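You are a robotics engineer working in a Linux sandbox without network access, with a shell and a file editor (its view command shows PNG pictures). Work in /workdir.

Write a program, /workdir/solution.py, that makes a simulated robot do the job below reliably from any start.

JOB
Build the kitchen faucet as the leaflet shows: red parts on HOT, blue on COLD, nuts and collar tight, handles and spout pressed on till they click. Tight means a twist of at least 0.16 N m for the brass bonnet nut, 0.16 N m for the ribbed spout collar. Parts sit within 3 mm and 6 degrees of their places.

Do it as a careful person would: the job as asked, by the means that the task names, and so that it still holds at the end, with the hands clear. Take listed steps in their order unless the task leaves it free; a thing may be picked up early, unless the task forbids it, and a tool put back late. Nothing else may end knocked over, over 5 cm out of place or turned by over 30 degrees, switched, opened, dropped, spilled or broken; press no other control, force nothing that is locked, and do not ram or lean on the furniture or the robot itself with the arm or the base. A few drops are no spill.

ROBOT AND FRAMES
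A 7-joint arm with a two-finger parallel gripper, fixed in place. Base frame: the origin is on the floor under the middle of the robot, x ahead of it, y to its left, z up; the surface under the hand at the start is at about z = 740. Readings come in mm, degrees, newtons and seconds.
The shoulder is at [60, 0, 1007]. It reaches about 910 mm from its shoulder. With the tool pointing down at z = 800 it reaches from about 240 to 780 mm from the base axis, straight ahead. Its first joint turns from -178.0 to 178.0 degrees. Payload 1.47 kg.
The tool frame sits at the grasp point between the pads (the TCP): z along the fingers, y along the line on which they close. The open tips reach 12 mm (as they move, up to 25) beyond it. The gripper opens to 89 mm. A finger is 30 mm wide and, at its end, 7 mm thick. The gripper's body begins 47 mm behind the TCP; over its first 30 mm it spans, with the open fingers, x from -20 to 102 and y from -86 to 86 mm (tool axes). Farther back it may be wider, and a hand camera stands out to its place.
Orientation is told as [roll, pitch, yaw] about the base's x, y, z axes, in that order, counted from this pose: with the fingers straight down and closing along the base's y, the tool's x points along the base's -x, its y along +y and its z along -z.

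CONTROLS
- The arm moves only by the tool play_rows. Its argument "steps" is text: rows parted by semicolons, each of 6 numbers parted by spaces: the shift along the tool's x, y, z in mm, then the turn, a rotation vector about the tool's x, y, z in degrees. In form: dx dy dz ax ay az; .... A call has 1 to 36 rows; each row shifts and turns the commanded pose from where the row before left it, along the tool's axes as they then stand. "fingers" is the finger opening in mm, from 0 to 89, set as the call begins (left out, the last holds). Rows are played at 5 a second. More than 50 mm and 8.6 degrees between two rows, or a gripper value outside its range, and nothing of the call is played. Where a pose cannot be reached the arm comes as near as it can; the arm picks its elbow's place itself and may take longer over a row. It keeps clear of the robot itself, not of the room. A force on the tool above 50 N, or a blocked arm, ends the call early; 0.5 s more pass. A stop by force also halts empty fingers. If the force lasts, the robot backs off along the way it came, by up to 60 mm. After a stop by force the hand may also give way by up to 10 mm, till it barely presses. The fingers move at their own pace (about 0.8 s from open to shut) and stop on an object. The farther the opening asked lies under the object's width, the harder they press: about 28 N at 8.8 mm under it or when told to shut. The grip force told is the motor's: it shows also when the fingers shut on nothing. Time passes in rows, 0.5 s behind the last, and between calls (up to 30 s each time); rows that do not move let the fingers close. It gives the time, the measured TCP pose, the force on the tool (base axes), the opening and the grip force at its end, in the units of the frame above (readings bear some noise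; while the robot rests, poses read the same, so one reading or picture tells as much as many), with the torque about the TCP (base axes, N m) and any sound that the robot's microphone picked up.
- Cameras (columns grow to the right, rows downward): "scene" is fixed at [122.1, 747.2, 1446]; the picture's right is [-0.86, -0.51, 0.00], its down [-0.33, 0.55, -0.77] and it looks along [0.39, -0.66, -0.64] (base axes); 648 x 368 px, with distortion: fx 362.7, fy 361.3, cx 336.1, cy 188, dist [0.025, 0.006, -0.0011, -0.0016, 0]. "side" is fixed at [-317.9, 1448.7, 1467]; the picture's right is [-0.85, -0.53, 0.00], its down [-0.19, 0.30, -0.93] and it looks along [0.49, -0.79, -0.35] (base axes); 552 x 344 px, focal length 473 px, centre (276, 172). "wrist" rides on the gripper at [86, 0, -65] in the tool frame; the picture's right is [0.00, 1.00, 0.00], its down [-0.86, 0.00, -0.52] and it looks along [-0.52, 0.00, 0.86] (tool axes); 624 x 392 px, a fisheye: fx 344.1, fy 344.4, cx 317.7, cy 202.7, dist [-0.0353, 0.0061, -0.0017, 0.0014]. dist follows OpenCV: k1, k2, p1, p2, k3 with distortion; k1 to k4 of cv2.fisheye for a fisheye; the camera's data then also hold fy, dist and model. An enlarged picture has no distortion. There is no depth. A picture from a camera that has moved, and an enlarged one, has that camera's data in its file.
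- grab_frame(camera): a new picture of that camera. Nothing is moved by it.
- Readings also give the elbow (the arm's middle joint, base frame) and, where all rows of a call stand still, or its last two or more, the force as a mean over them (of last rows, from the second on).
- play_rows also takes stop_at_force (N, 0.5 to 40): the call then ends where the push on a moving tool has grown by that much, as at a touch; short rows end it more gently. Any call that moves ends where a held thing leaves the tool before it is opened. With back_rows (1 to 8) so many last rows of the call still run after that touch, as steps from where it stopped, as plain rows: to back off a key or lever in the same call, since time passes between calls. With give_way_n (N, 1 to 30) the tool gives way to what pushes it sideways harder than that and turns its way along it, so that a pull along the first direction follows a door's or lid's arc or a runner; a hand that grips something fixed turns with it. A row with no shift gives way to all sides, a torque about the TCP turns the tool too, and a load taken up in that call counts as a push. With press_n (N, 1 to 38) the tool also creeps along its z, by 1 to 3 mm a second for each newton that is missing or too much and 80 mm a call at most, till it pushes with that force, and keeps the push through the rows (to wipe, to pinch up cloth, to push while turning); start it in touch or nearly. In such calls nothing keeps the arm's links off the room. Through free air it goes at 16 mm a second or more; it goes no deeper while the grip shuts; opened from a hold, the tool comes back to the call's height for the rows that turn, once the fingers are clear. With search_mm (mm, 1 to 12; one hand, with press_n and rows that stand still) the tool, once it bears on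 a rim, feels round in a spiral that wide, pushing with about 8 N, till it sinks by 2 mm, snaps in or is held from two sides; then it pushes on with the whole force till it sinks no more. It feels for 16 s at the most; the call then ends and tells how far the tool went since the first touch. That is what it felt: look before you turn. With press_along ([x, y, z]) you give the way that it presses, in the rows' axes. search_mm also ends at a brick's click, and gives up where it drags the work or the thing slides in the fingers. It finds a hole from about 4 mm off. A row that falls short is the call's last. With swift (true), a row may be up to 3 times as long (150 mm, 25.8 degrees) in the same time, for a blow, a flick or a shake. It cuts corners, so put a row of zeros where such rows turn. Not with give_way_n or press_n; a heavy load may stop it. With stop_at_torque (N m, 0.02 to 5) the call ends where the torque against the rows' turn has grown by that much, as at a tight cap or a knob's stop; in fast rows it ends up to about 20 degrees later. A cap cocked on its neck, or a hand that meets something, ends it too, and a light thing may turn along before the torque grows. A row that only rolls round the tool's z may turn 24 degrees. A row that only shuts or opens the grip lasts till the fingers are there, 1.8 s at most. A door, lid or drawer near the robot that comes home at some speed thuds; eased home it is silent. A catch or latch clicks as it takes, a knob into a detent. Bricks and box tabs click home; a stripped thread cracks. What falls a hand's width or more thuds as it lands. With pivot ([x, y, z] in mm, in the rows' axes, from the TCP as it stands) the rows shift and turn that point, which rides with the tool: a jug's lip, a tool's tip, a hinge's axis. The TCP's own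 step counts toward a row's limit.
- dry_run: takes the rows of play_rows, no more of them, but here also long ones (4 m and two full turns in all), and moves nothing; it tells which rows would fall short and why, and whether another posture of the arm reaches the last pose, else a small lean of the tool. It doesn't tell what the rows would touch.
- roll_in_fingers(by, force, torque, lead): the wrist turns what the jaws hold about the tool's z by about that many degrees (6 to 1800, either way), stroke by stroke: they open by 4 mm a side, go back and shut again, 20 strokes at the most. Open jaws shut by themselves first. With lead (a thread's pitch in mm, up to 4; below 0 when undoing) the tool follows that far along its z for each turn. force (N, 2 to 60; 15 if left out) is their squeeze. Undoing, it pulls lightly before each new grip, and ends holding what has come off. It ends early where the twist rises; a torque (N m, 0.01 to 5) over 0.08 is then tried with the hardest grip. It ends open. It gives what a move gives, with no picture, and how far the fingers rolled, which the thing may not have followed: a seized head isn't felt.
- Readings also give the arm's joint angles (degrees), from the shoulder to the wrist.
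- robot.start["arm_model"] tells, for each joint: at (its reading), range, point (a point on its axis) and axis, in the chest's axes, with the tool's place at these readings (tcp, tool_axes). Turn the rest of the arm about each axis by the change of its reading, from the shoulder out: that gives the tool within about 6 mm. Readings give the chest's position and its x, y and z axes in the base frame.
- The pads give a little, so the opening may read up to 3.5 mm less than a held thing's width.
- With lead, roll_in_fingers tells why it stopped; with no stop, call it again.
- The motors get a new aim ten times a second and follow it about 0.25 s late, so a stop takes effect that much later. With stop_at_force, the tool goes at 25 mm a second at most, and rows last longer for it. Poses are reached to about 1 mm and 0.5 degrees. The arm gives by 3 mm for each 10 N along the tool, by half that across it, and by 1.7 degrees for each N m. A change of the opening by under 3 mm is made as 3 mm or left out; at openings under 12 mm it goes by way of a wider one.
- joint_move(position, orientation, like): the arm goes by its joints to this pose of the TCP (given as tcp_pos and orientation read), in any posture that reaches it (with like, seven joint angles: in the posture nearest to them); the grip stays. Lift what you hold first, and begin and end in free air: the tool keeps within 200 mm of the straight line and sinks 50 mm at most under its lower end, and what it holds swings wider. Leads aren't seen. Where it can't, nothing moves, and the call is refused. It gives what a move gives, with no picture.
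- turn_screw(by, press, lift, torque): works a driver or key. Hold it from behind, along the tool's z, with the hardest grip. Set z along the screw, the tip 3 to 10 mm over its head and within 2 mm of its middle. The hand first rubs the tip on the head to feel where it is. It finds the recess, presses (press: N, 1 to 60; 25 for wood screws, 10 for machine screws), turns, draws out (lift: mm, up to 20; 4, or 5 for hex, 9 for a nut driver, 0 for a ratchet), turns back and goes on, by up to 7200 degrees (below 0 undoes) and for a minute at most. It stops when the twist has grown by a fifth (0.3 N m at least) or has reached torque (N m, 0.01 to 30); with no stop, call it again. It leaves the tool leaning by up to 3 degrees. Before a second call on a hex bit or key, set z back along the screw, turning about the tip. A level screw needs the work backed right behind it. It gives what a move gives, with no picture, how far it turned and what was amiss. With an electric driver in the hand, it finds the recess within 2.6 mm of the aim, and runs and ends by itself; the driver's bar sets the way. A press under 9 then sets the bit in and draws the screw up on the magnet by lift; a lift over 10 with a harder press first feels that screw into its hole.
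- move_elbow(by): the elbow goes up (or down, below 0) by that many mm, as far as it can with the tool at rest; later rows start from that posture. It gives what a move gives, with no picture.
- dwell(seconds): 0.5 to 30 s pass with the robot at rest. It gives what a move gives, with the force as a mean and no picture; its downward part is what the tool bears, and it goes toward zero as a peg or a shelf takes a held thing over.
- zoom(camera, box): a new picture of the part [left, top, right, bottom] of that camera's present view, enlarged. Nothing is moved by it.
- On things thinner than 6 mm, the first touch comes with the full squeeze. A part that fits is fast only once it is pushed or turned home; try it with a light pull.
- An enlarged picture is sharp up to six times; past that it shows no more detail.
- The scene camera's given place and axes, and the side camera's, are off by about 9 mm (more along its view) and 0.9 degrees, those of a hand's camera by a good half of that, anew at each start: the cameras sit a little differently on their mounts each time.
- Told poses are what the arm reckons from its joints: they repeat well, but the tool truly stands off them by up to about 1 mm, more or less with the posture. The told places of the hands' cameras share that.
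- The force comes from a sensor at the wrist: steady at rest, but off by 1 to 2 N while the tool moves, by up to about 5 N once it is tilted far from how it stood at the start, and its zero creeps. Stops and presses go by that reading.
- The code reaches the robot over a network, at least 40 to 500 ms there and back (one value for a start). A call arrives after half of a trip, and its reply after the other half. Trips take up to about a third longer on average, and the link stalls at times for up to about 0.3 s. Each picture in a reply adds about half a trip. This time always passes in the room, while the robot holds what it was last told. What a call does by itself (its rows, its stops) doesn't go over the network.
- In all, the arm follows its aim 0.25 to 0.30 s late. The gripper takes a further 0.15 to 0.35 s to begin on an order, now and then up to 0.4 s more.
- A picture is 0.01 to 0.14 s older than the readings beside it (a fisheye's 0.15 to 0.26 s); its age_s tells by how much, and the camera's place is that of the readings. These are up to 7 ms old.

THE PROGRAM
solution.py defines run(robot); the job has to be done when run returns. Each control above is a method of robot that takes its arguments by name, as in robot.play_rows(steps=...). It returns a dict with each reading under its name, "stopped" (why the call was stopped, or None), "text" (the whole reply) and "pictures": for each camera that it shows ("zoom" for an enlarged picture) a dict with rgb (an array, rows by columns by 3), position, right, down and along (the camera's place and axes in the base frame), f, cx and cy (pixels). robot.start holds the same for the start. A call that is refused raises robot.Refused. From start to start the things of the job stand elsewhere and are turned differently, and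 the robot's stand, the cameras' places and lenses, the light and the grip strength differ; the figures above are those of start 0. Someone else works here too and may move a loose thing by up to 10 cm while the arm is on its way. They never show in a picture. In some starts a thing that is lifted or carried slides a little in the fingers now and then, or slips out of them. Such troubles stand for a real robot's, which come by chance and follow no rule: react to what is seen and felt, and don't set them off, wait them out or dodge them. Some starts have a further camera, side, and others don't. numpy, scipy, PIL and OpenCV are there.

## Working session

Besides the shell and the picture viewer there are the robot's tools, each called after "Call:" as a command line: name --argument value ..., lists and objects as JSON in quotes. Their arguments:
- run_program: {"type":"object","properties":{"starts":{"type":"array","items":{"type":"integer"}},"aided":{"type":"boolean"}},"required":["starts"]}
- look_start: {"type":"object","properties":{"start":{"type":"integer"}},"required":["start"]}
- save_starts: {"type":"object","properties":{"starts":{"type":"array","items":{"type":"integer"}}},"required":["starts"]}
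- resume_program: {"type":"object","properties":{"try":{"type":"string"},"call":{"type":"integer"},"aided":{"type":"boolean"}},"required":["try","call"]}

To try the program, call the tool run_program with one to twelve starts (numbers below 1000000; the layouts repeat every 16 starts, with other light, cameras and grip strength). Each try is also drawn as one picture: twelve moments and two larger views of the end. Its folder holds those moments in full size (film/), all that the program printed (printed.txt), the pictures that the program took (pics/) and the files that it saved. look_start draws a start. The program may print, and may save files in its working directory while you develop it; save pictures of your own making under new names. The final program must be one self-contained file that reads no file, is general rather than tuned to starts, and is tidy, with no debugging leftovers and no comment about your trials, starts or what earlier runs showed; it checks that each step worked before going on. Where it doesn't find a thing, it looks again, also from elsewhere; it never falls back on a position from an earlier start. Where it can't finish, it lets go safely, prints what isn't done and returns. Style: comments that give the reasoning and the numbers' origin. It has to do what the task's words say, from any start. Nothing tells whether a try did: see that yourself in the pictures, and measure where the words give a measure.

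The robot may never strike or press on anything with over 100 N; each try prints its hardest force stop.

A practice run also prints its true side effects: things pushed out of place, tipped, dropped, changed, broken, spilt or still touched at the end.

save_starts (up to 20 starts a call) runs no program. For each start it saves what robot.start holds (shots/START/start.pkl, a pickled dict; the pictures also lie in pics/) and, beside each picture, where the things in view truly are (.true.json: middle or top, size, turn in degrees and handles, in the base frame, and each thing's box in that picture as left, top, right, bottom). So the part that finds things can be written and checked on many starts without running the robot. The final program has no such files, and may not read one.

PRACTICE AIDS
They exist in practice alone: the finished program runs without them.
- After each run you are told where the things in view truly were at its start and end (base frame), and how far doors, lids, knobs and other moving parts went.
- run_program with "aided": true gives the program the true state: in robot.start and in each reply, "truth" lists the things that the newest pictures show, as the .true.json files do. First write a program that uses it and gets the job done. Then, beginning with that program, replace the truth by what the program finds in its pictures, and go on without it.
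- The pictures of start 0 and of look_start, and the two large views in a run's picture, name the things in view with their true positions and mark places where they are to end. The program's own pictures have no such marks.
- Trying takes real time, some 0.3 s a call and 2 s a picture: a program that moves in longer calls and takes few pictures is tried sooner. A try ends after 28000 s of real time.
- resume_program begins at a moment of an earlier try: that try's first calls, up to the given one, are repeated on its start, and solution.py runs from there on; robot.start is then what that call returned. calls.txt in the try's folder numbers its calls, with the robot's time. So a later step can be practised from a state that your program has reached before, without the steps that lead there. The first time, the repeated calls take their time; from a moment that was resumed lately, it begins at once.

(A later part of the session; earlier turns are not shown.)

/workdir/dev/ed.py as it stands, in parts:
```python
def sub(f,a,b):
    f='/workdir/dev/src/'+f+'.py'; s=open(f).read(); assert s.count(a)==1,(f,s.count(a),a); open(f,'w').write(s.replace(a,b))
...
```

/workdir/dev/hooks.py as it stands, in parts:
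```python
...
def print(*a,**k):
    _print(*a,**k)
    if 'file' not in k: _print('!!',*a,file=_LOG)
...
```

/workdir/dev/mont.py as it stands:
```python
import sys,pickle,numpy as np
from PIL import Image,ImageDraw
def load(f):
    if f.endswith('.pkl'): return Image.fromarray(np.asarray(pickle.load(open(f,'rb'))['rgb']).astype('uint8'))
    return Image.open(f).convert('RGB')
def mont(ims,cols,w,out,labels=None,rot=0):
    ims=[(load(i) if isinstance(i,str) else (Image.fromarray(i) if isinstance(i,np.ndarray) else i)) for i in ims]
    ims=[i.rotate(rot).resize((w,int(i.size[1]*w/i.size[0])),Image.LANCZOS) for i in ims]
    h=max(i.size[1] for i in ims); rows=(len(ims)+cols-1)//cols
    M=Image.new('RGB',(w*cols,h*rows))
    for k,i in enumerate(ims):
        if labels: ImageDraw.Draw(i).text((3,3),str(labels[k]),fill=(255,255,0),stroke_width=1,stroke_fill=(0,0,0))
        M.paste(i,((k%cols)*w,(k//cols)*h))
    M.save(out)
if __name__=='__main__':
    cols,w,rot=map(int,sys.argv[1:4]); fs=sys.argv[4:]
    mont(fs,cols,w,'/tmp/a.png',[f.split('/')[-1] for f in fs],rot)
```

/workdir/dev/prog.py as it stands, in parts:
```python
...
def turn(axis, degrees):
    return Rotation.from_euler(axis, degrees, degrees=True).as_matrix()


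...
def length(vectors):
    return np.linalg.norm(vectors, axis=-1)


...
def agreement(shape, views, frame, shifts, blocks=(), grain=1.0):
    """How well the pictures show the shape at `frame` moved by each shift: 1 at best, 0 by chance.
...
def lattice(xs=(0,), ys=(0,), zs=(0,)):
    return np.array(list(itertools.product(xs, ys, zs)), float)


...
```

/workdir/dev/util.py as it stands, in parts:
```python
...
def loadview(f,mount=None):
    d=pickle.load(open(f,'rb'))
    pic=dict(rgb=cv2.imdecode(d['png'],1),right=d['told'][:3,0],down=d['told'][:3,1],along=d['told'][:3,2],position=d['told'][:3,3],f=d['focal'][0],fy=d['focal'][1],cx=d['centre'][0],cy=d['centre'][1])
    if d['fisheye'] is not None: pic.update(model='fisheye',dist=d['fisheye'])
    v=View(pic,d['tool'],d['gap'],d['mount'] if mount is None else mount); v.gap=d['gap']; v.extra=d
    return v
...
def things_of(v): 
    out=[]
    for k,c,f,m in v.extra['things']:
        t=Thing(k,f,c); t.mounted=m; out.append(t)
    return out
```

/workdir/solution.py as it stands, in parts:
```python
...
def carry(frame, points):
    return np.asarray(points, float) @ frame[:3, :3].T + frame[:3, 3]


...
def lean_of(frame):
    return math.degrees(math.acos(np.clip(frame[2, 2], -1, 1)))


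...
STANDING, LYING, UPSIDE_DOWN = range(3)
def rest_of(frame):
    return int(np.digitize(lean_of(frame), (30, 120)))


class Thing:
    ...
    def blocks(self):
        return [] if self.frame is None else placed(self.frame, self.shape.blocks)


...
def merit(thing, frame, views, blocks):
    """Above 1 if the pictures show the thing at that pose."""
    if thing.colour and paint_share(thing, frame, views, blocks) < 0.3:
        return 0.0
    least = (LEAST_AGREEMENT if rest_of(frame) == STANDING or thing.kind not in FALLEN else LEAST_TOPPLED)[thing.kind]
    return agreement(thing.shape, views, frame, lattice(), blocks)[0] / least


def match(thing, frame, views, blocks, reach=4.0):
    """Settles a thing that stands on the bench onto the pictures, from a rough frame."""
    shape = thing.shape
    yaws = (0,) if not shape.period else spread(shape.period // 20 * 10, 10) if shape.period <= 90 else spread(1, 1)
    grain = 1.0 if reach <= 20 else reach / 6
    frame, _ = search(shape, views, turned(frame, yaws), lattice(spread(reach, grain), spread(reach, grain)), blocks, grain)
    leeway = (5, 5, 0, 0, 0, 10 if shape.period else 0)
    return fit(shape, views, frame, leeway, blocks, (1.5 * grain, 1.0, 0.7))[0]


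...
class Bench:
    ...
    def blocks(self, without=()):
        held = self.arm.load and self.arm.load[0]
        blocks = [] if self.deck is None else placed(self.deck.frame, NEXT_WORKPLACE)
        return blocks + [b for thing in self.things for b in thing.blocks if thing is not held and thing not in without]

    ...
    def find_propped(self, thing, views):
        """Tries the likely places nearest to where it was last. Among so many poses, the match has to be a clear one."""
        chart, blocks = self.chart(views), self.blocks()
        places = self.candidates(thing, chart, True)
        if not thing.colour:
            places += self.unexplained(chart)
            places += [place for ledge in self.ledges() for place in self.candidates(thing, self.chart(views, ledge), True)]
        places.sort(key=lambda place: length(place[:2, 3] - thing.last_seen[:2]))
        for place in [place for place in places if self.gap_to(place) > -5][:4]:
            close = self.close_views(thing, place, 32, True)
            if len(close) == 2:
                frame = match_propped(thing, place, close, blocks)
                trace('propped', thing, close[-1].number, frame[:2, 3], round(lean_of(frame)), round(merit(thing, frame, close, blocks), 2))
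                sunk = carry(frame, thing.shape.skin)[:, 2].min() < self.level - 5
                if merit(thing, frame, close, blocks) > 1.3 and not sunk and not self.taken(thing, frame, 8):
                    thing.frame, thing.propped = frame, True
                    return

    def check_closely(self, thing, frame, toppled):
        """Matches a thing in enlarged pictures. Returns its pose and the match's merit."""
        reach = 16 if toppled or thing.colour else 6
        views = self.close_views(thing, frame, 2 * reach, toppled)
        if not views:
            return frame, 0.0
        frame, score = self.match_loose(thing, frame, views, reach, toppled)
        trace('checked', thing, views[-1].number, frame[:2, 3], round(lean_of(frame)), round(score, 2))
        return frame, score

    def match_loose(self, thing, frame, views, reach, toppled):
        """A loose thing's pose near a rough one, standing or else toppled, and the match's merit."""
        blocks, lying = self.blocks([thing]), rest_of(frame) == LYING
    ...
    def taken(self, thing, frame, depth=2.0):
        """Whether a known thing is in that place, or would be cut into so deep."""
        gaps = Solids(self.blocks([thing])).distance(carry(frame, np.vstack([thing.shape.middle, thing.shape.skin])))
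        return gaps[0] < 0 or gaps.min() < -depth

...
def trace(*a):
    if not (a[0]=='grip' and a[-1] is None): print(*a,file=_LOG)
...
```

```bash
cd /workdir/dev && cat > x.py <<'EOF'
from util import *
import re
ring=np.array([turn('z',a)@(7,0,0) for a in range(0,360,5)])
out=[]
for log in sorted(glob.glob('../runs/04[0-7]_start*/log.txt')):
    d=os.path.dirname(log)
    for m in re.finditer(r'^checked ((?:red |blue )?)(\w+) (\d+) \[\s*(\S+)\s+(\S+)\s*\] (\d+) (\S+)',open(log).read(),re.M):
        col,kind,n,x,y,lean,sc=m.groups(); n=int(n)
        if float(sc)<=1 or int(lean)<30 or not os.path.exists(f'{d}/view{n+1:03d}.pkl'): continue
        T=things_of(loadview(f'{d}/view{n+1:03d}.pkl'))
        c=[t for t in T if t.kind==kind and t.frame is not None and length(t.frame[:2,3]-(float(x),float(y)))<1]
        if not c: continue
        t=c[0]; blocks=[b for o in T if o is not t for b in o.blocks]; views=[loadview(f'{d}/view{k:03d}.pkl') for k in (n-1,n)]
        views=[v for v in views if v.fisheye is None]
        a0=agreement(t.shape,views,t.frame,lattice(),blocks)[0]; a1=agreement(t.shape,views,t.frame,ring,blocks).max()
        out.append((round(a1/a0,2),kind,lean,sc,d[8:],n))
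for o in sorted(out)[::-1][:22]: print(*o)
print(len(out))
EOF
time python3 x.py
```

```text
1.04 nut 90 1.42 047_start119 75
0.62 bell 90 1.3 043_start4 78
0.59 bell 90 1.17 043_start4 91
0.52 nut 90 1.42 043_start13 156
0.52 nut 180 1.53 043_start13 133
0.5 nut 180 1.47 043_start13 147
0.5 bell 90 1.42 043_start4 84
0.49 collar 90 1.58 043_start6 119
0.48 nut 180 1.48 043_start13 107
0.48 cartridge 90 1.87 042_start2 60
0.45 nut 180 1.62 043_start13 119
0.44 nut 180 1.66 043_start13 140
0.43 cartridge 90 2.07 041_start88 59
0.43 cartridge 90 1.87 043_start1 50
0.42 nut 180 1.62 043_start13 126
0.4 bell 180 1.76 043_start4 108
0.39 cartridge 90 1.54 047_start117 45
0.38 cartridge 90 2.32 042_start4 175
0.36 cartridge 90 1.99 042_start4 40
0.34 cartridge 90 2.3 043_start1 66
0.33 cartridge 90 2.67 042_start5 43
0.33 cartridge 90 1.74 042_start1 40
38
real	0m5.390s
user	0m4.386s
sys	0m0.277s
```

```bash
cd /workdir/dev && cat > /tmp/e.py <<'EOF'
import sys; sys.path.insert(0,'/workdir/dev')
from ed import *
sub('45_finding','''def match(thing, frame, views, blocks, reach=4.0):
''','''def along_an_edge(thing, frame, views, blocks):
    """Whether a toppled pose merely lies along some straight edge: it then fits as well when shifted along that.

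    Shifted by 7 mm, a true match keeps 0.6 of its agreement at the most.
    """
    shifts = np.array([(0, 0, 0)] + [turn('z', angle) @ (7, 0, 0) for angle in range(0, 360, 5)])
    scores = agreement(thing.shape, views, frame, shifts, blocks)
    return scores[1:].max() > 0.8 * scores[0]


def match(thing, frame, views, blocks, reach=4.0):
''')
sub('60_bench','''                sunk = carry(frame, thing.shape.skin)[:, 2].min() < self.level - 5
                if merit(thing, frame, close, blocks) > 1.3 and not sunk and not self.taken(thing, frame, 8):
''','''                if merit(thing, frame, close, blocks) > 1.3 and not along_an_edge(thing, frame, close, blocks) \\
                        and not self.taken(thing, frame, 8):
''')
sub('60_bench','''        trace('checked', thing, views[-1].number, frame[:2, 3], round(lean_of(frame)), round(score, 2))
        return frame, score
''','''        trace('checked', thing, views[-1].number, frame[:2, 3], round(lean_of(frame)), round(score, 2))
        if rest_of(frame) == LYING and along_an_edge(thing, frame, views, self.blocks()):
            return frame, 0.0
        return frame, score
''')
EOF
python3 /tmp/e.py && ./build.sh final && python3 lint.py; cd ..; grep -n "trace\|make_job" solution.py; wc -l solution.py; awk 'length>135' solution.py | wc -l; sed -n 1,400p dev/src/50_motion.py
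```

```text
unused attrs set()
long lines 10 141 lines 2502
[]
triple blank 0
2502 solution.py
4

# ---------------------------------------------------------------- moving

LIGHT_TOUCH = 5.0       # N; safely over the 2 N by which the force is off while the tool moves
HIGH_UP = 1170.0        # z of the TCP; the tips are then 140 mm over the leaflet, the tallest thing
OUT_OF_REACH = 'out of reach'


class Arm:
    """Plans and plays moves that keep the hand, the arm and what it holds off the known things."""

    def __init__(self, robot, obstacles):
        self.robot, self.obstacles = robot, obstacles
        self.reading = robot.start
        self.kinematics = Kinematics(robot.start)
        self.mount = np.zeros(6)
        self.lens_shift = np.zeros(2)       # of whole pictures against enlarged ones, in pixels
        self.lens = robot.start['pictures']['wrist']
        self.start = self.pose
        self.load = None        # (thing, its pose in the tool frame)
        self.asked_gap = self.gap
        self.clicks = 0
        self.stopped = None     # why the last call ended early

    @property
    def pose(self):
        return pose(self.reading['tcp_pos'], turn('xyz', self.reading['orientation']) @ TOLD_ZERO)

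    @property
    def gap(self):
        return self.reading['finger_gap']

    @property
    def force(self):
        return np.array(self.reading['ft_force'])

    @property
    def twist(self):
        return self.reading['moment'][2]

    def call(self, control, **arguments):
        try:
            self.reading = getattr(self.robot, control)(**arguments)
        except self.robot.Refused as refusal:
            raise Unreachable(f'{control} was refused: {refusal}') from refusal
        text = self.reading['text']
        self.clicks += bool(re.search(r'^heard:.*(snap|click)', text, re.MULTILINE))
        self.stopped = self.reading['stopped'] or (OUT_OF_REACH if OUT_OF_REACH in text else None)
        if self.load and self.gap < self.asked_gap + 2:     # the fingers have shut on nothing
            thing, hold = self.load
            self.load, thing.frame, thing.last_seen = None, None, (self.pose @ hold)[:3, 3]
            raise Trouble(f'the {thing} slipped out of the fingers')

    # Poses are interpolated round the shoulder, and the heading is counted from the line of
    # reach. So a move neither cuts through the robot nor winds the last joint past its end.

    def polar(self, frame):
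        out = frame[:3, 3] - self.kinematics.shoulder
        heading, pitch, roll = Rotation.from_matrix(frame[:3, :3] @ FINGERS_DOWN).as_euler('ZYX', degrees=True)
        return np.array([length(out[:2]), bearing(out), frame[2, 3], wrap(heading - bearing(out)), -pitch, roll])

    def from_polar(self, values):
        reach, azimuth, z, heading, pitch, roll = np.atleast_2d(values).T
        frames = np.tile(np.eye(4), (len(z), 1, 1))
        frames[:, :3, :3] = turn('ZYX', np.c_[azimuth + heading, -pitch, roll]) @ FINGERS_DOWN
        frames[:, :2, 3] = self.kinematics.shoulder[:2] + (reach * [np.cos(np.radians(azimuth)), np.sin(np.radians(azimuth))]).T
        frames[:, 2, 3] = z
        return frames

    def course(self, stops, step, angle):
        """Poses along some stops (polar), at most `step` mm and `angle` degrees apart."""
        values = []
        for a, b in zip(stops, stops[1:]):
            change = b - a
            way = length([change[0], math.radians(change[1]) * max(a[0], b[0]), change[2]])
            swing = length([change[1] + change[3], change[4], change[5]])
            values += list(np.linspace(a, b, math.ceil(max(way / step, swing / angle, 1e-9)) + 1)[1:])
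        return self.from_polar(values)

    def room(self, frames, gap, solids, load=None, joints=None):
        """The least distance to the solids at each pose; of the forearm too if its joints are given."""
        frames, balls = np.asarray(frames), hand_balls(gap)
        if load is not None:
            balls = np.vstack([balls, np.pad(carry(load[1], load[0].shape.skin), ((0, 0), (0, 1)))])
        points = balls[:, :3] @ frames[:, :3, :3].transpose(0, 2, 1) + frames[:, None, :3, 3]
        radii = balls[:, 3]
        if joints is not None:
            wrist, elbow, flange = joints[:, 5], joints[:, 3], frames[:, :3, 3] - 215 * frames[:, :3, 2]
            links = [wrist + share * (elbow - wrist) for share in np.linspace(0, 1, 8)] + [(wrist + flange) / 2]
            points, radii = np.concatenate([points, np.stack(links, 1)], 1), np.r_[radii, np.full(len(links), 62.0)]
        gaps = [solids.distance(some.reshape(-1, 3)).reshape(len(some), -1)
                for some in np.array_split(points, math.ceil(len(points) / 6))]
        return (np.vstack(gaps) - radii).min(1)

    def clearance(self, frames, gap, solids, load=None):
        """As room(), but -inf where the arm does not reach."""
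        _, reached, joints = self.kinematics.solve(frames)
        result = np.full(len(frames), -np.inf)
        if reached.any():
            result[reached] = self.room(np.asarray(frames)[reached], gap, solids, load, joints[reached])
        return result

    def strain(self, frame):
        """A cost for poses that fold the arm up tightly or wind its last joint far round."""
        out = (frame[:3, 3] - self.kinematics.shoulder)[:2]
        wrist = out - WRIST_LENGTH * frame[:2, 2]
        return 0.2 * max(0, 280 - wrist @ unit(out)) + 0.3 * max(0, abs(self.polar(frame)[3]) - 120)

    def routes(self, a, b):
        """Ways from a to b (polar), the simple and low ones first."""
        yield [a, b]
        lowest = min(a[2], b[2])
        for reach, height in sorted(itertools.product((900, 620, 520, 420), range(860, 1130, 40)),
                                    key=lambda item: item[1] - 0.3 * min(item[0], 700)):
            if height > lowest:
                over_a, over_b = (np.r_[min(p[0], reach), p[1], max(p[2], height), p[3:]] for p in (a, b))
                yield [a, over_a, over_b, b]
                yield [a, np.r_[a[:2], over_a[2:]], over_a, over_b, np.r_[b[:2], over_b[2:]], b]
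                if max(abs(a[4]), abs(b[4])) > 25:      # a hand that leans far is set upright for the turn
                    yield [a, over_a, np.r_[over_a[:4], 0, 0], np.r_[over_b[:4], 0, 0], over_b, b]
        dice = np.random.default_rng(0)
        for _ in range(150):
            vias = [p + dice.uniform((-200, -12, 0, -30, -20, 0), (60, 12, 260, 30, 20, 0)) for p in (a, b)]
            yield [a] + vias + [b]

    def route(self, goal, gap, anyhow=False):
        """The first way that keeps 25 mm of room, less only near ends that have less themselves.

        anyhow: whether or not the usual posture reaches it.
        """
        solids, start = self.obstacles(), self.pose
        at_ends = self.room([start, goal], gap, solids, self.load, self.kinematics.solve([start, goal])[2])
        for stops in self.routes(self.polar(start), self.polar(goal)):
            frames = self.course(stops, 15, 6)
            needed = np.minimum.reduce([np.full(len(frames), 25.0)] + [
                room - 2 + 0.1 * length(frames[:, :3, 3] - end[:3, 3]) for room, end in zip(at_ends, (start, goal))])
            if (self.room(frames[::4], gap, solids, self.load) >= needed[::4]).all():
                # The start itself may lie within the margin that plans keep from the joints' ends.
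                away = (length(frames[:, :3, 3] - start[:3, 3]) > 50) & (not anyhow)
                rooms = self.clearance(frames, gap, solids, self.load)
                if not away.all():
                    rooms[~away] = self.room(frames[~away], gap, solids, self.load)
                if (rooms >= needed - 4).all():
                    return stops
        raise Unreachable('no free way')

    def play(self, frames, **options):
        """Plays poses as rows. Returns why it was stopped, if it was."""
        for first in range(0, len(frames), 36):
            rows, last = [], self.pose if first == 0 else frames[first - 1]
            for frame in frames[first:first + 36]:
                step = inverse(last) @ frame
                rows.append(np.r_[step[:3, 3], Rotation.from_matrix(step[:3, :3]).as_rotvec(degrees=True)])
                last = frame
            self.call('play_rows', steps='; '.join(' '.join(f'{v:.3f}' for v in row) for row in rows), **options)
            if self.stopped:
                break
        return self.stopped

    def straight(self, goal, step=20.0, **options):
        start = self.pose
        way, angle = apart(start, goal)
        swing = Rotation.from_matrix(start[:3, :3].T @ goal[:3, :3]).as_rotvec()
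        shares = np.linspace(0, 1, math.ceil(max(way / step, angle / 5, 1)) + 1)[1:]
        return self.play([pose(start[:3, 3] + share * (goal - start)[:3, 3],
                               start[:3, :3] @ Rotation.from_rotvec(share * swing).as_matrix())
                          for share in shares], **options)

    def settle(self, goal, points=((0, 0, 0),), within=0.3):
        """Nudges the tool till some points that ride with it are at their places, seen from above.

        The joints stick, so a pose is first reached only to about 1 mm, but it is read to 0.1 mm.
        """
        for _ in range(10):
            now = self.pose
            offs = carry(goal, points) - carry(now, points)
            off = offs.mean(0)
            askew = apart(now, goal)[1] > 0.7 or length((offs - off)[:, :2]).max() > within
            if length(off * (1, 1, 0.4)) < within and not askew:
                return
            if self.straight(goal if askew else shifted(now, 0.8 * off), stop_at_force=LIGHT_TOUCH):
                return

    def roll(self, degrees, step=22.0, **options):
        """Turns about the fingers' axis, clockwise as the hand sees it. Returns why it was stopped, if it was."""
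        rows = max(1, math.ceil(abs(degrees) / step))
        self.call('play_rows', steps='; '.join([f'0 0 0 0 0 {degrees / rows:.2f}'] * rows), **options)
        return self.stopped

    def fingers(self, gap):
        self.asked_gap = float(gap)
        self.call('play_rows', steps='; '.join(['0 0 0 0 0 0'] * 3), fingers=self.asked_gap)

    def push(self, line, force, floor, enough=lambda: False):
        """Pushes straight down, along the plumb line of a pose, with up to `force`; then eases off.

        It ends early with the TCP at the height `floor`, or when enough() says so. Returns the
        lowest pose. The arm gives by about 0.6 mm for each newton and also drifts outward under
        load, which jams a close fit. So it goes in short steps, each back toward the line and
        away from any side load.
        """
        tare, line = self.force, line.copy()
        self.straight(shifted(line, (floor - line[2, 3]) * UP), step=5, stop_at_force=3)
        start, asked = self.pose, np.zeros(3)
        for _ in range(70):
            now, load = self.pose, self.force - tare
            trace_push(self, line, load)
            if load[2] > force - 1 or now[2, 3] < floor + 0.5 or enough():
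                break
            side = load * (1, 1, 0) * (length(load[:2]) > 1)
            line = shifted(line, 0.04 * side)
            step = 0.9 * (line - now)[:3, 3] + 0.25 * side
            step[2] = -np.clip((force - load[2]) / 2, 0.7, 2.5)
            asked += step
            if self.play([shifted(now, step)]):     # after a stop, the aim is where the tool is
                start, asked = self.pose, np.zeros(3)
        lowest = self.pose
        # A seventh of the aim's lead is taken up by the joints' friction.
        self.straight(shifted(lowest, 0.86 * ((lowest - start)[:3, 3] - asked)), step=6)
        return lowest

    def travel(self, goal, gap=None):
        """Goes to a pose by a free way, setting the fingers as it starts."""
        for attempt in range(3):
            arrived = self.follow(self.route(goal, max(self.gap, gap or 0)), gap)
            if arrived and (attempt or self.load or not self.wound_up()):
                if np.any(np.array(apart(self.pose, goal)) > (3, 1.5)):
                    self.straight(goal)
                return
            self.unwind(goal)
        raise Unreachable('the arm fell short')

    def follow(self, stops, gap=None):
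        """Plays a route leg by leg. Returns whether the arm reached its end."""
        options = {} if gap is None else {'fingers': float(gap)}
        for leg in zip(stops, stops[1:]):
            if np.abs(leg[1] - leg[0]).max() > 0.1 or leg[1] is stops[-1]:
                stopped = self.play(self.course(leg, 35, 8), **options)
                if stopped not in (None, OUT_OF_REACH):
                    raise Trouble(f'the move was stopped: {stopped}')
                self.raise_elbow()
                if stopped:
                    return False
        return True

    def withdraw(self, rise):
        """Backs the hand away from what it has let go, upward or along itself, whichever has more room."""
        start, solids = self.pose, self.obstacles()
        ways = [UP, unit(UP - start[:3, 2]), -start[:3, 2]]
        ends = [[shifted(start, share * rise * way) for share in (0.1, 0.2, 0.4, 0.7, 1)] for way in ways]
        rooms = [min(4, self.clearance(frames, self.gap, solids).min()) for frames in ends]
        if self.straight(ends[int(np.argmax(rooms))][-1], stop_at_force=10):
            raise Trouble('the hand is caught')

    def raise_elbow(self):
        """The arm lets its elbow drift aside and down; the plans count on it being on top."""
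        off = self.kinematics.solve([self.pose])[2][0, 3] - self.reading['elbow']
        trace_posture(self, self.kinematics.solve([self.pose])[0][0], off)
        if length(off) > 50 and off[2] > 3:
            self.call('move_elbow', by=float(off[2] + 8))

    def wound_up(self):
        """With the upper arm upright, joints 1 and 3 lie in line and may wind up against each other."""
        angles = self.reading['joint angles']
        return abs(angles[2]) > 75 or angles[5] < 0

    def unwind(self, goal):
        """Goes high up to where the upper arm stands upright. From there the joints unwind with little swing.

        The unwinding ends a little farther out, where the postures differ.
        """
        reaches = np.arange(380, 560, 5)
        leans = self.kinematics.solve(self.from_polar([(reach, 0, HIGH_UP, 0, 0, 0) for reach in reaches]))[0][:, 1]
        reach = reaches[np.abs(leans).argmin()]
        here, there = ((place[1], HIGH_UP, np.clip(place[3], -140, 140), 0, 0) for place in map(self.polar, (self.pose, goal)))
        with contextlib.suppress(Unreachable):      # with a joint at its end, the arm may not get that far
            self.follow(self.route(self.from_polar([reach, *here])[0], self.gap, anyhow=True))
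        trace('unwind', np.round(self.reading['joint angles']), self.reading['clock'])
        for angles in self.joint_route(self.kinematics.solve(self.from_polar([reach + 30, *there]))[0][0]):
            self.take_posture(angles)

    def joint_route(self, end):
        """Postures that lead to `end` with 50 mm of room, or as much as there is at the start."""
        start, solids, dice = np.array(self.reading['joint angles']), self.obstacles(), np.random.default_rng(0)
        for attempt in range(400):
            via = np.clip(dice.uniform(np.minimum(start, end) - 20, np.maximum(start, end) + 20), *(self.kinematics.limits + (5, -5)).T)
            stops = [start, via, end] if attempt else [start, end]
            postures = np.vstack([np.linspace(a, b, 25) for a, b in zip(stops, stops[1:])])
            rotations, places, joints, _ = self.kinematics.forward(np.radians(postures))
            rooms = self.room([pose(*both) for both in zip(places, rotations)], self.gap, solids, self.load, joints)
            # The hand is also kept well away from the robot's own shoulder.
            if rooms.min() > min(50, rooms[0] - 3) and length(places - self.kinematics.shoulder).min() > 280:
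                return stops[1:]
        raise Unreachable('the arm cannot unwind')

    def take_posture(self, angles):
        """Turns all joints evenly to these angles. A move that swings the tool far aside is refused, so it is halved."""
        start = np.array(self.reading['joint angles'])
        rotations, places = self.kinematics.forward(np.radians([angles]))[:2]
        told = Rotation.from_matrix(rotations[0] @ TOLD_ZERO).as_euler('xyz', degrees=True)
        try:
            self.call('joint_move', position=places[0].tolist(), orientation=told.tolist(), like=angles.tolist())
        except Unreachable:
            if np.abs(angles - start).max() < 30:
                raise
            self.take_posture((start + angles) / 2)
            if np.abs(angles - self.reading['joint angles']).max() > 0.75 * np.abs(angles - start).max():
                raise
            self.take_posture(angles)

    def look(self, points=None):
        """A wrist picture; enlarged round some points if they are given."""
        self.call('dwell', seconds=0.5)         # a picture is up to 0.26 s old
        if points is None:
            picture = self.robot.grab_frame(camera='wrist')['pictures']['wrist']
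        else:
            whole = self.expected_view()
            pixels = whole.project(np.reshape(points, (-1, 3)))
            middle = np.clip((pixels.min(0) + pixels.max(0)) / 2, 52, whole.size - 52)
            half = max(52, np.ptp(pixels, axis=0).max() / 2 + 4)        # 52: six times, the sharpest
            box = np.r_[np.maximum(middle - half, 0), np.minimum(middle + half, whole.size)]
            picture = self.robot.zoom(camera='wrist', box=[int(v) for v in box])['pictures']['zoom']
        return View(picture, self.pose, self.gap, self.mount, self.lens_shift)

    def expected_view(self):
        """The camera as it stands now, for working out where things will show."""
        view = View(self.lens, self.start, self.gap, self.mount)
        view.told = self.pose @ inverse(self.start) @ view.told
        view.set_mount(self.mount)
        return view

    def viewpoints(self, target, distances, cost, blocks=(), gap=89.0):
        """The free and reachable poses that see the target, by rising cost(heading, pitch, way to the eye)."""
        azimuth, options = bearing(target - self.kinematics.shoulder), []
        for heading, pitch, aim, distance in itertools.product(spread(150, 30), range(-15, 61, 15), (0, -15), distances):
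            axes = tool_axes(azimuth + heading, pitch)
            back = -axes @ turn('y', -CAMERA_PITCH - aim)[:, 2]
            eye = target + distance * back
            frame = pose(eye - axes @ CAMERA_PLACE, axes)
            price = cost(heading, pitch, back) + 0.2 * abs(aim) + 0.1 * abs(distance - distances[0]) + self.strain(frame)
            options.append((price, eye, frame))
        options.sort(key=lambda option: option[0])
        solids, screens = self.obstacles(), Solids(blocks) if len(blocks) else None
        for first in range(0, len(options), 40):
            batch = options[first:first + 40]
            for (_, eye, frame), room in zip(batch, self.clearance([option[2] for option in batch], gap, solids)):
                if room > 20 and not (screens and screens.hide(target + lattice((-15, 15), (-15, 15)), eye).any()):
                    yield frame


def seen_from(way):
    """Cost of a viewpoint: its angle from the wanted way to the eye, and a little for a turned wrist."""
    return lambda heading, pitch, back: math.degrees(math.acos(min(1, back @ way))) + 0.08 * abs(heading)
```

```bash
cd /workdir && cp solution.py dev/final_048.py && cp -r dev/src /tmp/src_048
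```

```text
(no output)
```

Call:
run_program --starts '[124,125,126,127,128,129,130,131,132,133,134,135]' --aided false

```text
start 124: the program ran to its end; ended at 1230 s after 814 calls; force stops 0; side effects: none; picture: runs/048_start124/film.png
truly, at the start (base frame, mm): chrome deck plate middle [315.0, 346.0, 746.0], turned 139.0 degrees; red valve cartridge middle [657.0, 455.0, 771.0], turned -115.0 degrees; chrome bell cover middle [111.0, 565.0, 758.0], turned -169.0 degrees; blue valve cartridge middle [385.0, 191.0, 771.0], turned -179.0 degrees; chrome bell cover middle [216.0, 743.0, 758.0], turned 107.0 degrees; brass bonnet nut middle [163.0, 472.0, 747.0], turned 128.0 degrees; brass bonnet nut middle [174.0, 632.0, 747.0], turned -139.0 degrees; red cross handle middle [449.0, 162.0, 756.0], turned -60.0 degrees; blue cross handle middle [541.0, 228.0, 756.0], turned -52.0 degrees; ribbed spout collar middle [54.0, 617.0, 755.0], turned -81.0 degrees; gooseneck spout middle [588.0, 275.0, 847.0], turned 45.0 degrees
truly, at the end (base frame, mm): chrome deck plate middle [369.0, 453.0, 826.0], turned 135.0 degrees; red valve cartridge middle [296.0, 524.0, 859.0], turned -85.0 degrees; chrome bell cover middle [439.0, 382.0, 850.0], turned 162.0 degrees; blue valve cartridge middle [440.0, 381.0, 859.0], turned -179.0 degrees; chrome bell cover middle [296.0, 525.0, 850.0], turned 107.0 degrees; brass bonnet nut middle [439.0, 381.0, 852.0], turned 12.0 degrees; brass bonnet nut middle [296.0, 524.0, 852.0], turned -141.0 degrees; red cross handle middle [296.0, 524.0, 887.0], turned -134.0 degrees; blue cross handle middle [439.0, 381.0, 887.0], turned 46.0 degrees; ribbed spout collar middle [368.0, 453.0, 848.0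], turned -120.0 degrees; gooseneck spout middle [329.0, 415.0, 936.0], turned -46.0 degrees
the faucet is built

start 125: the program ran to its end; ended at 1143 s after 820 calls; force stops 0; side effects: none; picture: runs/048_start125/film.png
truly, at the start (base frame, mm): chrome deck plate middle [509.0, 40.0, 746.0], turned -117.0 degrees; red valve cartridge middle [426.0, -117.0, 771.0], turned 117.0 degrees; chrome bell cover middle [702.0, 442.0, 758.0], turned 143.0 degrees; blue valve cartridge middle [722.0, -166.0, 771.0], turned 69.0 degrees; chrome bell cover middle [470.0, 265.0, 758.0], turned -42.0 degrees; brass bonnet nut middle [554.0, 388.0, 747.0], turned -31.0 degrees; brass bonnet nut middle [544.0, 212.0, 747.0], turned 85.0 degrees; red cross handle middle [486.0, -235.0, 756.0], turned -90.0 degrees; blue cross handle middle [591.0, -227.0, 756.0], turned 28.0 degrees; ribbed spout collar middle [620.0, 306.0, 755.0], turned 57.0 degrees; gooseneck spout middle [660.0, -222.0, 847.0], turned 0.0 degrees
truly, at the end (base frame, mm): chrome deck plate middle [631.0, 60.0, 826.0], turned -90.0 degrees; red valve cartridge middle [630.0, 161.0, 859.0], turned 146.0 degrees; chrome bell cover middle [629.0, 161.0, 850.0], turned 113.0 degrees; blue valve cartridge middle [630.0, -41.0, 859.0], turned 9.0 degrees; chrome bell cover middle [630.0, -42.0, 850.0], turned -71.0 degrees; brass bonnet nut middle [630.0, 161.0, 852.0], turned -61.0 degrees; brass bonnet nut middle [630.0, -42.0, 852.0], turned -125.0 degrees; red cross handle middle [630.0, 161.0, 887.0], turned 0.0 degrees; blue cross handle middle [630.0, -42.0, 887.0], turned 90.0 degrees; ribbed spout collar middle [630.0, 60.0, 848.0], turned 29.0 degrees; gooseneck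 spout middle [575.0, 60.0, 936.0], turned -90.0 degrees
the faucet is built

start 126: the program ran to its end; ended at 1276 s after 915 calls; force stops 0; side effects: none; picture: runs/048_start126/film.png
truly, at the start (base frame, mm): chrome deck plate middle [448.0, 312.0, 746.0], turned 133.0 degrees; red valve cartridge middle [687.0, 141.0, 771.0], turned -4.0 degrees; chrome bell cover middle [233.0, 471.0, 758.0], turned 168.0 degrees; blue valve cartridge middle [449.0, 216.0, 771.0], turned 174.0 degrees; chrome bell cover middle [163.0, 539.0, 758.0], turned 119.0 degrees; brass bonnet nut middle [298.0, 339.0, 747.0], turned 167.0 degrees; brass bonnet nut middle [276.0, 641.0, 747.0], turned 132.0 degrees; red cross handle middle [565.0, 121.0, 756.0], turned -78.0 degrees; blue cross handle middle [786.0, 347.0, 756.0], turned 21.0 degrees; ribbed spout collar middle [309.0, 501.0, 755.0], turned -68.0 degrees; gooseneck spout middle [694.0, 239.0, 847.0], turned 45.0 degrees
truly, at the end (base frame, mm): chrome deck plate middle [474.0, 418.0, 826.0], turned 135.0 degrees; red valve cartridge middle [402.0, 489.0, 859.0], turned 28.0 degrees; chrome bell cover middle [545.0, 347.0, 850.0], turned 139.0 degrees; blue valve cartridge middle [546.0, 346.0, 859.0], turned 175.0 degrees; chrome bell cover middle [402.0, 489.0, 850.0], turned 89.0 degrees; brass bonnet nut middle [402.0, 489.0, 853.0], turned -161.0 degrees; brass bonnet nut middle [546.0, 345.0, 853.0], turned 77.0 degrees; red cross handle middle [402.0, 489.0, 887.0], turned 45.0 degrees; blue cross handle middle [546.0, 345.0, 887.0], turned 45.0 degrees; ribbed spout collar middle [474.0, 417.0, 848.0], turned -156.0 degrees; gooseneck spout middle [436.0, 379.0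, 936.0], turned -44.0 degrees
plate: the plate slipped out of the fingers; trying again
the faucet is built

start 127: the program ran to its end; ended at 1276 s after 886 calls; force stops 0; side effects: none; picture: runs/048_start127/film.png
truly, at the start (base frame, mm): chrome deck plate middle [487.0, -44.0, 746.0], turned -85.0 degrees; red valve cartridge middle [496.0, -212.0, 771.0], turned 99.0 degrees; chrome bell cover middle [454.0, 301.0, 758.0], turned -70.0 degrees; blue valve cartridge middle [417.0, -131.0, 771.0], turned 46.0 degrees; chrome bell cover middle [446.0, 207.0, 758.0], turned 128.0 degrees; brass bonnet nut middle [589.0, 215.0, 747.0], turned 67.0 degrees; brass bonnet nut middle [538.0, 280.0, 747.0], turned -1.0 degrees; red cross handle middle [676.0, -326.0, 756.0], turned 165.0 degrees; blue cross handle middle [536.0, -388.0, 756.0], turned 49.0 degrees; ribbed spout collar middle [671.0, 88.0, 755.0], turned -71.0 degrees; gooseneck spout middle [610.0, -322.0, 847.0], turned 0.0 degrees
truly, at the end (base frame, mm): chrome deck plate middle [581.0, -40.0, 826.0], turned 90.0 degrees; red valve cartridge middle [580.0, 61.0, 859.0], turned 99.0 degrees; chrome bell cover middle [580.0, -142.0, 850.0], turned -130.0 degrees; blue valve cartridge middle [579.0, -142.0, 859.0], turned 45.0 degrees; chrome bell cover middle [580.0, 62.0, 850.0], turned -13.0 degrees; brass bonnet nut middle [580.0, 61.0, 852.0], turned 28.0 degrees; brass bonnet nut middle [580.0, -142.0, 852.0], turned -82.0 degrees; red cross handle middle [580.0, 61.0, 887.0], turned -90.0 degrees; blue cross handle middle [580.0, -142.0, 887.0], turned 0.0 degrees; ribbed spout collar middle [580.0, -40.0, 848.0], turned -96.0 degrees; gooseneck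 spout middle [526.0, -41.0, 936.0], turned -90.0 degrees
bell: the bell slipped out of the fingers; trying again
the faucet is built

start 128: the program ran to its end; ended at 1396 s after 845 calls; force stops 0; side effects: none; picture: runs/048_start128/film.png
truly, at the start (base frame, mm): chrome deck plate middle [433.0, 167.0, 746.0], turned -82.0 degrees; red valve cartridge middle [355.0, 69.0, 771.0], turned -26.0 degrees; chrome bell cover middle [376.0, 374.0, 758.0], turned -144.0 degrees; blue valve cartridge middle [613.0, -22.0, 771.0], turned 2.0 degrees; chrome bell cover middle [564.0, 414.0, 758.0], turned -172.0 degrees; brass bonnet nut middle [372.0, 450.0, 747.0], turned -173.0 degrees; brass bonnet nut middle [479.0, 376.0, 747.0], turned 36.0 degrees; red cross handle middle [457.0, -76.0, 756.0], turned -117.0 degrees; blue cross handle middle [418.0, -211.0, 756.0], turned 146.0 degrees; ribbed spout collar middle [609.0, 314.0, 755.0], turned -47.0 degrees; gooseneck spout middle [560.0, -172.0, 847.0], turned 0.0 degrees; faucet leaflet middle [767.0, 203.0, 873.0], turned -93.0 degrees
truly, at the end (base frame, mm): chrome deck plate middle [530.0, 110.0, 826.0], turned -90.0 degrees; red valve cartridge middle [530.0, 211.0, 859.0], turned -24.0 degrees; chrome bell cover middle [530.0, 212.0, 850.0], turned -174.0 degrees; chrome bell cover middle [530.0, 8.0, 850.0], turned 157.0 degrees; brass bonnet nut middle [530.0, 211.0, 852.0], turned 167.0 degrees; brass bonnet nut middle [530.0, 8.0, 853.0], turned -29.0 degrees; red cross handle middle [530.0, 211.0, 887.0], turned 0.0 degrees; blue cross handle middle [530.0, 8.0, 887.0], turned 179.0 degrees; ribbed spout collar middle [530.0, 110.0, 848.0], turned -76.0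 degrees; gooseneck spout middle [476.0, 110.0, 936.0], turned -90.0 degrees
the faucet is built

start 129: the program ran to its end; ended at 1051 s after 758 calls; force stops 0; side effects: none; picture: runs/048_start129/film.png
truly, at the start (base frame, mm): chrome deck plate middle [307.0, 155.0, 746.0], turned -95.0 degrees; chrome bell cover middle [347.0, 407.0, 758.0], turned -123.0 degrees; blue valve cartridge middle [353.0, -57.0, 771.0], turned -41.0 degrees; chrome bell cover middle [579.0, 471.0, 758.0], turned -77.0 degrees; brass bonnet nut middle [273.0, 456.0, 747.0], turned 19.0 degrees; brass bonnet nut middle [584.0, 334.0, 747.0], turned 41.0 degrees; red cross handle middle [357.0, -187.0, 756.0], turned -145.0 degrees; blue cross handle middle [452.0, -189.0, 756.0], turned 180.0 degrees; ribbed spout collar middle [511.0, 405.0, 755.0], turned -100.0 degrees; gooseneck spout middle [510.0, -172.0, 847.0], turned 0.0 degrees
truly, at the end (base frame, mm): chrome deck plate middle [481.0, 109.0, 826.0], turned -90.0 degrees; chrome bell cover middle [480.0, 8.0, 850.0], turned 178.0 degrees; blue valve cartridge middle [480.0, 9.0, 859.0], turned -39.0 degrees; chrome bell cover middle [480.0, 211.0, 850.0], turned -77.0 degrees; brass bonnet nut middle [480.0, 8.0, 853.0], turned -27.0 degrees; brass bonnet nut middle [480.0, 211.0, 852.0], turned 60.0 degrees; red cross handle middle [480.0, 211.0, 887.0], turned 0.0 degrees; blue cross handle middle [480.0, 8.0, 887.0], turned -90.0 degrees; ribbed spout collar middle [480.0, 110.0, 848.0], turned -127.0 degrees; gooseneck spout middle [426.0, 111.0, 936.0], turned -91.0 degrees; faucet leaflet middle [737.0, 53.0, 873.0], turned -83.0 degrees
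the faucet is built

start 130: the program ran to its end; ended at 1204 s after 786 calls; force stops 0; side effects: none; picture: runs/048_start130/film.png
truly, at the start (base frame, mm): chrome deck plate middle [241.0, 280.0, 746.0], turned 131.0 degrees; red valve cartridge middle [501.0, 350.0, 771.0], turned 39.0 degrees; chrome bell cover middle [173.0, 750.0, 758.0], turned 157.0 degrees; blue valve cartridge middle [298.0, 335.0, 771.0], turned -17.0 degrees; chrome bell cover middle [7.0, 466.0, 758.0], turned -99.0 degrees; brass bonnet nut middle [116.0, 605.0, 747.0], turned -79.0 degrees; red cross handle middle [485.0, 143.0, 756.0], turned 164.0 degrees; blue cross handle middle [601.0, 381.0, 756.0], turned 127.0 degrees; ribbed spout collar middle [123.0, 453.0, 755.0], turned -129.0 degrees; gooseneck spout middle [553.0, 239.0, 847.0], turned 45.0 degrees
truly, at the end (base frame, mm): chrome deck plate middle [333.0, 417.0, 826.0], turned 135.0 degrees; red valve cartridge middle [261.0, 489.0, 859.0], turned 70.0 degrees; chrome bell cover middle [404.0, 345.0, 850.0], turned 128.0 degrees; blue valve cartridge middle [404.0, 345.0, 859.0], turned 13.0 degrees; chrome bell cover middle [260.0, 489.0, 850.0], turned -129.0 degrees; brass bonnet nut middle [260.0, 489.0, 852.0], turned -76.0 degrees; red cross handle middle [260.0, 489.0, 887.0], turned -135.0 degrees; blue cross handle middle [404.0, 345.0, 887.0], turned -135.0 degrees; ribbed spout collar middle [332.0, 417.0, 848.0], turned -159.0 degrees; gooseneck spout middle [294.0, 379.0, 936.0], turned -45.0 degrees
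the faucet is built

start 131: the program ran to its end; ended at 1313 s after 841 calls; force stops 0; side effects: none; picture: runs/048_start131/film.png
truly, at the start (base frame, mm): chrome deck plate middle [410.0, -289.0, 746.0], turned -127.0 degrees; red valve cartridge middle [460.0, -668.0, 771.0], turned -45.0 degrees; chrome bell cover middle [689.0, -88.0, 758.0], turned -1.0 degrees; blue valve cartridge middle [368.0, -452.0, 771.0], turned -87.0 degrees; chrome bell cover middle [568.0, -191.0, 758.0], turned 34.0 degrees; brass bonnet nut middle [881.0, -274.0, 747.0], turned 130.0 degrees; brass bonnet nut middle [771.0, -160.0, 747.0], turned 147.0 degrees; red cross handle middle [204.0, -472.0, 756.0], turned -13.0 degrees; blue cross handle middle [297.0, -529.0, 756.0], turned -118.0 degrees; ribbed spout collar middle [716.0, -288.0, 755.0], turned 2.0 degrees; gooseneck spout middle [345.0, -588.0, 847.0], turned -45.0 degrees
truly, at the end (base frame, mm): chrome deck plate middle [523.0, -368.0, 826.0], turned -135.0 degrees; red valve cartridge middle [595.0, -296.0, 859.0], turned 16.0 degrees; chrome bell cover middle [596.0, -296.0, 850.0], turned -30.0 degrees; chrome bell cover middle [452.0, -439.0, 850.0], turned 34.0 degrees; brass bonnet nut middle [595.0, -296.0, 853.0], turned 161.0 degrees; brass bonnet nut middle [451.0, -440.0, 852.0], turned 69.0 degrees; red cross handle middle [595.0, -296.0, 887.0], turned 45.0 degrees; blue cross handle middle [451.0, -440.0, 887.0], turned -45.0 degrees; ribbed spout collar middle [523.0, -368.0, 848.0], turned -29.0 degrees; gooseneck spout middle [484.0, -329.0, 936.0], turned -135.0 degrees
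the faucet is built

start 132: the program ran to its end; ended at 1075 s after 740 calls; force stops 0; side effects: none; picture: runs/048_start132/film.png
truly, at the start (base frame, mm): chrome deck plate middle [192.0, 367.0, 746.0], turned -22.0 degrees; red valve cartridge middle [514.0, 415.0, 771.0], turned -47.0 degrees; chrome bell cover middle [58.0, 486.0, 758.0], turned -18.0 degrees; blue valve cartridge middle [364.0, 273.0, 771.0], turned 60.0 degrees; chrome bell cover middle [117.0, 655.0, 758.0], turned -55.0 degrees; brass bonnet nut middle [205.0, 734.0, 747.0], turned 37.0 degrees; brass bonnet nut middle [316.0, 572.0, 747.0], turned -49.0 degrees; red cross handle middle [293.0, 201.0, 756.0], turned 87.0 degrees; blue cross handle middle [467.0, 179.0, 756.0], turned 83.0 degrees; ribbed spout collar middle [42.0, 575.0, 755.0], turned 128.0 degrees; gooseneck spout middle [517.0, 275.0, 847.0], turned 45.0 degrees
truly, at the end (base frame, mm): chrome deck plate middle [296.0, 453.0, 826.0], turned -45.0 degrees; red valve cartridge middle [225.0, 525.0, 859.0], turned -17.0 degrees; chrome bell cover middle [370.0, 381.0, 850.0], turned -48.0 degrees; blue valve cartridge middle [369.0, 380.0, 859.0], turned 0.0 degrees; chrome bell cover middle [226.0, 524.0, 850.0], turned -54.0 degrees; brass bonnet nut middle [369.0, 381.0, 852.0], turned 15.0 degrees; brass bonnet nut middle [225.0, 524.0, 852.0], turned -27.0 degrees; red cross handle middle [225.0, 524.0, 887.0], turned 136.0 degrees; blue cross handle middle [369.0, 381.0, 887.0], turned 135.0 degrees; ribbed spout collar middle [297.0, 453.0, 848.0], turned 101.0 degrees; gooseneck spout middle [259.0, 414.0, 936.0], turned -45.0 degrees
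the faucet is built

start 133: the program ran to its end; ended at 1537 s after 869 calls; force stops 0; side effects: none; picture: runs/048_start133/film.png
truly, at the start (base frame, mm): chrome deck plate middle [215.0, 293.0, 746.0], turned 133.0 degrees; red valve cartridge middle [409.0, 233.0, 771.0], turned 27.0 degrees; chrome bell cover middle [270.0, 669.0, 758.0], turned -164.0 degrees; blue valve cartridge middle [277.0, 361.0, 771.0], turned 104.0 degrees; chrome bell cover middle [167.0, 479.0, 758.0], turned -39.0 degrees; brass bonnet nut middle [62.0, 492.0, 747.0], turned 146.0 degrees; brass bonnet nut middle [104.0, 429.0, 747.0], turned -41.0 degrees; red cross handle middle [446.0, 38.0, 756.0], turned -21.0 degrees; blue cross handle middle [588.0, 104.0, 756.0], turned 122.0 degrees; ribbed spout collar middle [111.0, 528.0, 755.0], turned 127.0 degrees; gooseneck spout middle [624.0, 169.0, 847.0], turned 45.0 degrees; steel panel cover middle [-23.0, 638.0, 764.0], turned -45.0 degrees
truly, at the end (base frame, mm): chrome deck plate middle [403.0, 346.0, 826.0], turned 135.0 degrees; red valve cartridge middle [331.0, 418.0, 859.0], turned 27.0 degrees; chrome bell cover middle [330.0, 419.0, 850.0], turned -164.0 degrees; blue valve cartridge middle [475.0, 274.0, 859.0], turned -77.0 degrees; chrome bell cover middle [475.0, 275.0, 850.0], turned -99.0 degrees; brass bonnet nut middle [475.0, 275.0, 852.0], turned -29.0 degrees; brass bonnet nut middle [331.0, 418.0, 853.0], turned -102.0 degrees; red cross handle middle [331.0, 418.0, 887.0], turned 45.0 degrees; blue cross handle middle [475.0, 275.0, 887.0], turned 135.0 degrees; ribbed spout collar middle [403.0, 347.0, 848.0], turned 99.0 degrees; gooseneck spout middle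 [364.0, 308.0, 936.0], turned -45.0 degrees
the faucet is built

start 134: the program ran to its end; ended at 1270 s after 820 calls; force stops 0; side effects: none; picture: runs/048_start134/film.png
truly, at the start (base frame, mm): chrome deck plate middle [293.0, 424.0, 746.0], turned -18.0 degrees; red valve cartridge middle [410.0, 243.0, 771.0], turned 175.0 degrees; chrome bell cover middle [37.0, 588.0, 758.0], turned -64.0 degrees; blue valve cartridge middle [536.0, 472.0, 771.0], turned 70.0 degrees; chrome bell cover middle [194.0, 637.0, 758.0], turned -102.0 degrees; brass bonnet nut middle [135.0, 561.0, 747.0], turned 178.0 degrees; brass bonnet nut middle [184.0, 796.0, 747.0], turned -156.0 degrees; red cross handle middle [564.0, 239.0, 756.0], turned 175.0 degrees; blue cross handle middle [650.0, 414.0, 756.0], turned 108.0 degrees; ribbed spout collar middle [357.0, 650.0, 755.0], turned -82.0 degrees; gooseneck spout middle [624.0, 310.0, 847.0], turned 45.0 degrees
truly, at the end (base frame, mm): chrome deck plate middle [402.0, 488.0, 826.0], turned 135.0 degrees; red valve cartridge middle [331.0, 559.0, 859.0], turned -155.0 degrees; chrome bell cover middle [475.0, 416.0, 850.0], turned -124.0 degrees; chrome bell cover middle [332.0, 559.0, 850.0], turned -132.0 degrees; brass bonnet nut middle [475.0, 416.0, 853.0], turned 137.0 degrees; brass bonnet nut middle [331.0, 560.0, 852.0], turned -156.0 degrees; red cross handle middle [331.0, 560.0, 887.0], turned -45.0 degrees; blue cross handle middle [475.0, 416.0, 887.0], turned 135.0 degrees; ribbed spout collar middle [403.0, 488.0, 848.0], turned -82.0 degrees; gooseneck spout middle [363.0, 449.0, 936.0], turned -46.0 degrees
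nut: the nut is not where it was; trying again
the faucet is built

start 135: the program ran to its end; ended at 1308 s after 853 calls; force stops 0; side effects: none; picture: runs/048_start135/film.png
truly, at the start (base frame, mm): chrome deck plate middle [439.0, 2.0, 746.0], turned -91.0 degrees; red valve cartridge middle [705.0, -227.0, 771.0], turned -52.0 degrees; chrome bell cover middle [586.0, 260.0, 758.0], turned -56.0 degrees; blue valve cartridge middle [659.0, -199.0, 771.0], turned -45.0 degrees; chrome bell cover middle [449.0, 353.0, 758.0], turned -97.0 degrees; brass bonnet nut middle [429.0, 271.0, 747.0], turned 173.0 degrees; brass bonnet nut middle [481.0, 207.0, 747.0], turned -143.0 degrees; red cross handle middle [357.0, -285.0, 756.0], turned 147.0 degrees; blue cross handle middle [481.0, -253.0, 756.0], turned -8.0 degrees; gooseneck spout middle [560.0, -272.0, 847.0], turned 0.0 degrees
truly, at the end (base frame, mm): chrome deck plate middle [529.0, 9.0, 826.0], turned 90.0 degrees; red valve cartridge middle [530.0, 111.0, 859.0], turned -22.0 degrees; chrome bell cover middle [531.0, 111.0, 850.0], turned -55.0 degrees; blue valve cartridge middle [530.0, -92.0, 859.0], turned -46.0 degrees; chrome bell cover middle [530.0, -93.0, 850.0], turned -163.0 degrees; brass bonnet nut middle [530.0, -92.0, 852.0], turned 82.0 degrees; brass bonnet nut middle [530.0, 111.0, 852.0], turned 123.0 degrees; red cross handle middle [530.0, 111.0, 887.0], turned -91.0 degrees; blue cross handle middle [530.0, -92.0, 887.0], turned 90.0 degrees; ribbed spout collar middle [530.0, 10.0, 848.0], turned -48.0 degrees; gooseneck spout middle [475.0, 11.0, 936.0], turned -91.0 degrees
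the faucet is built
```

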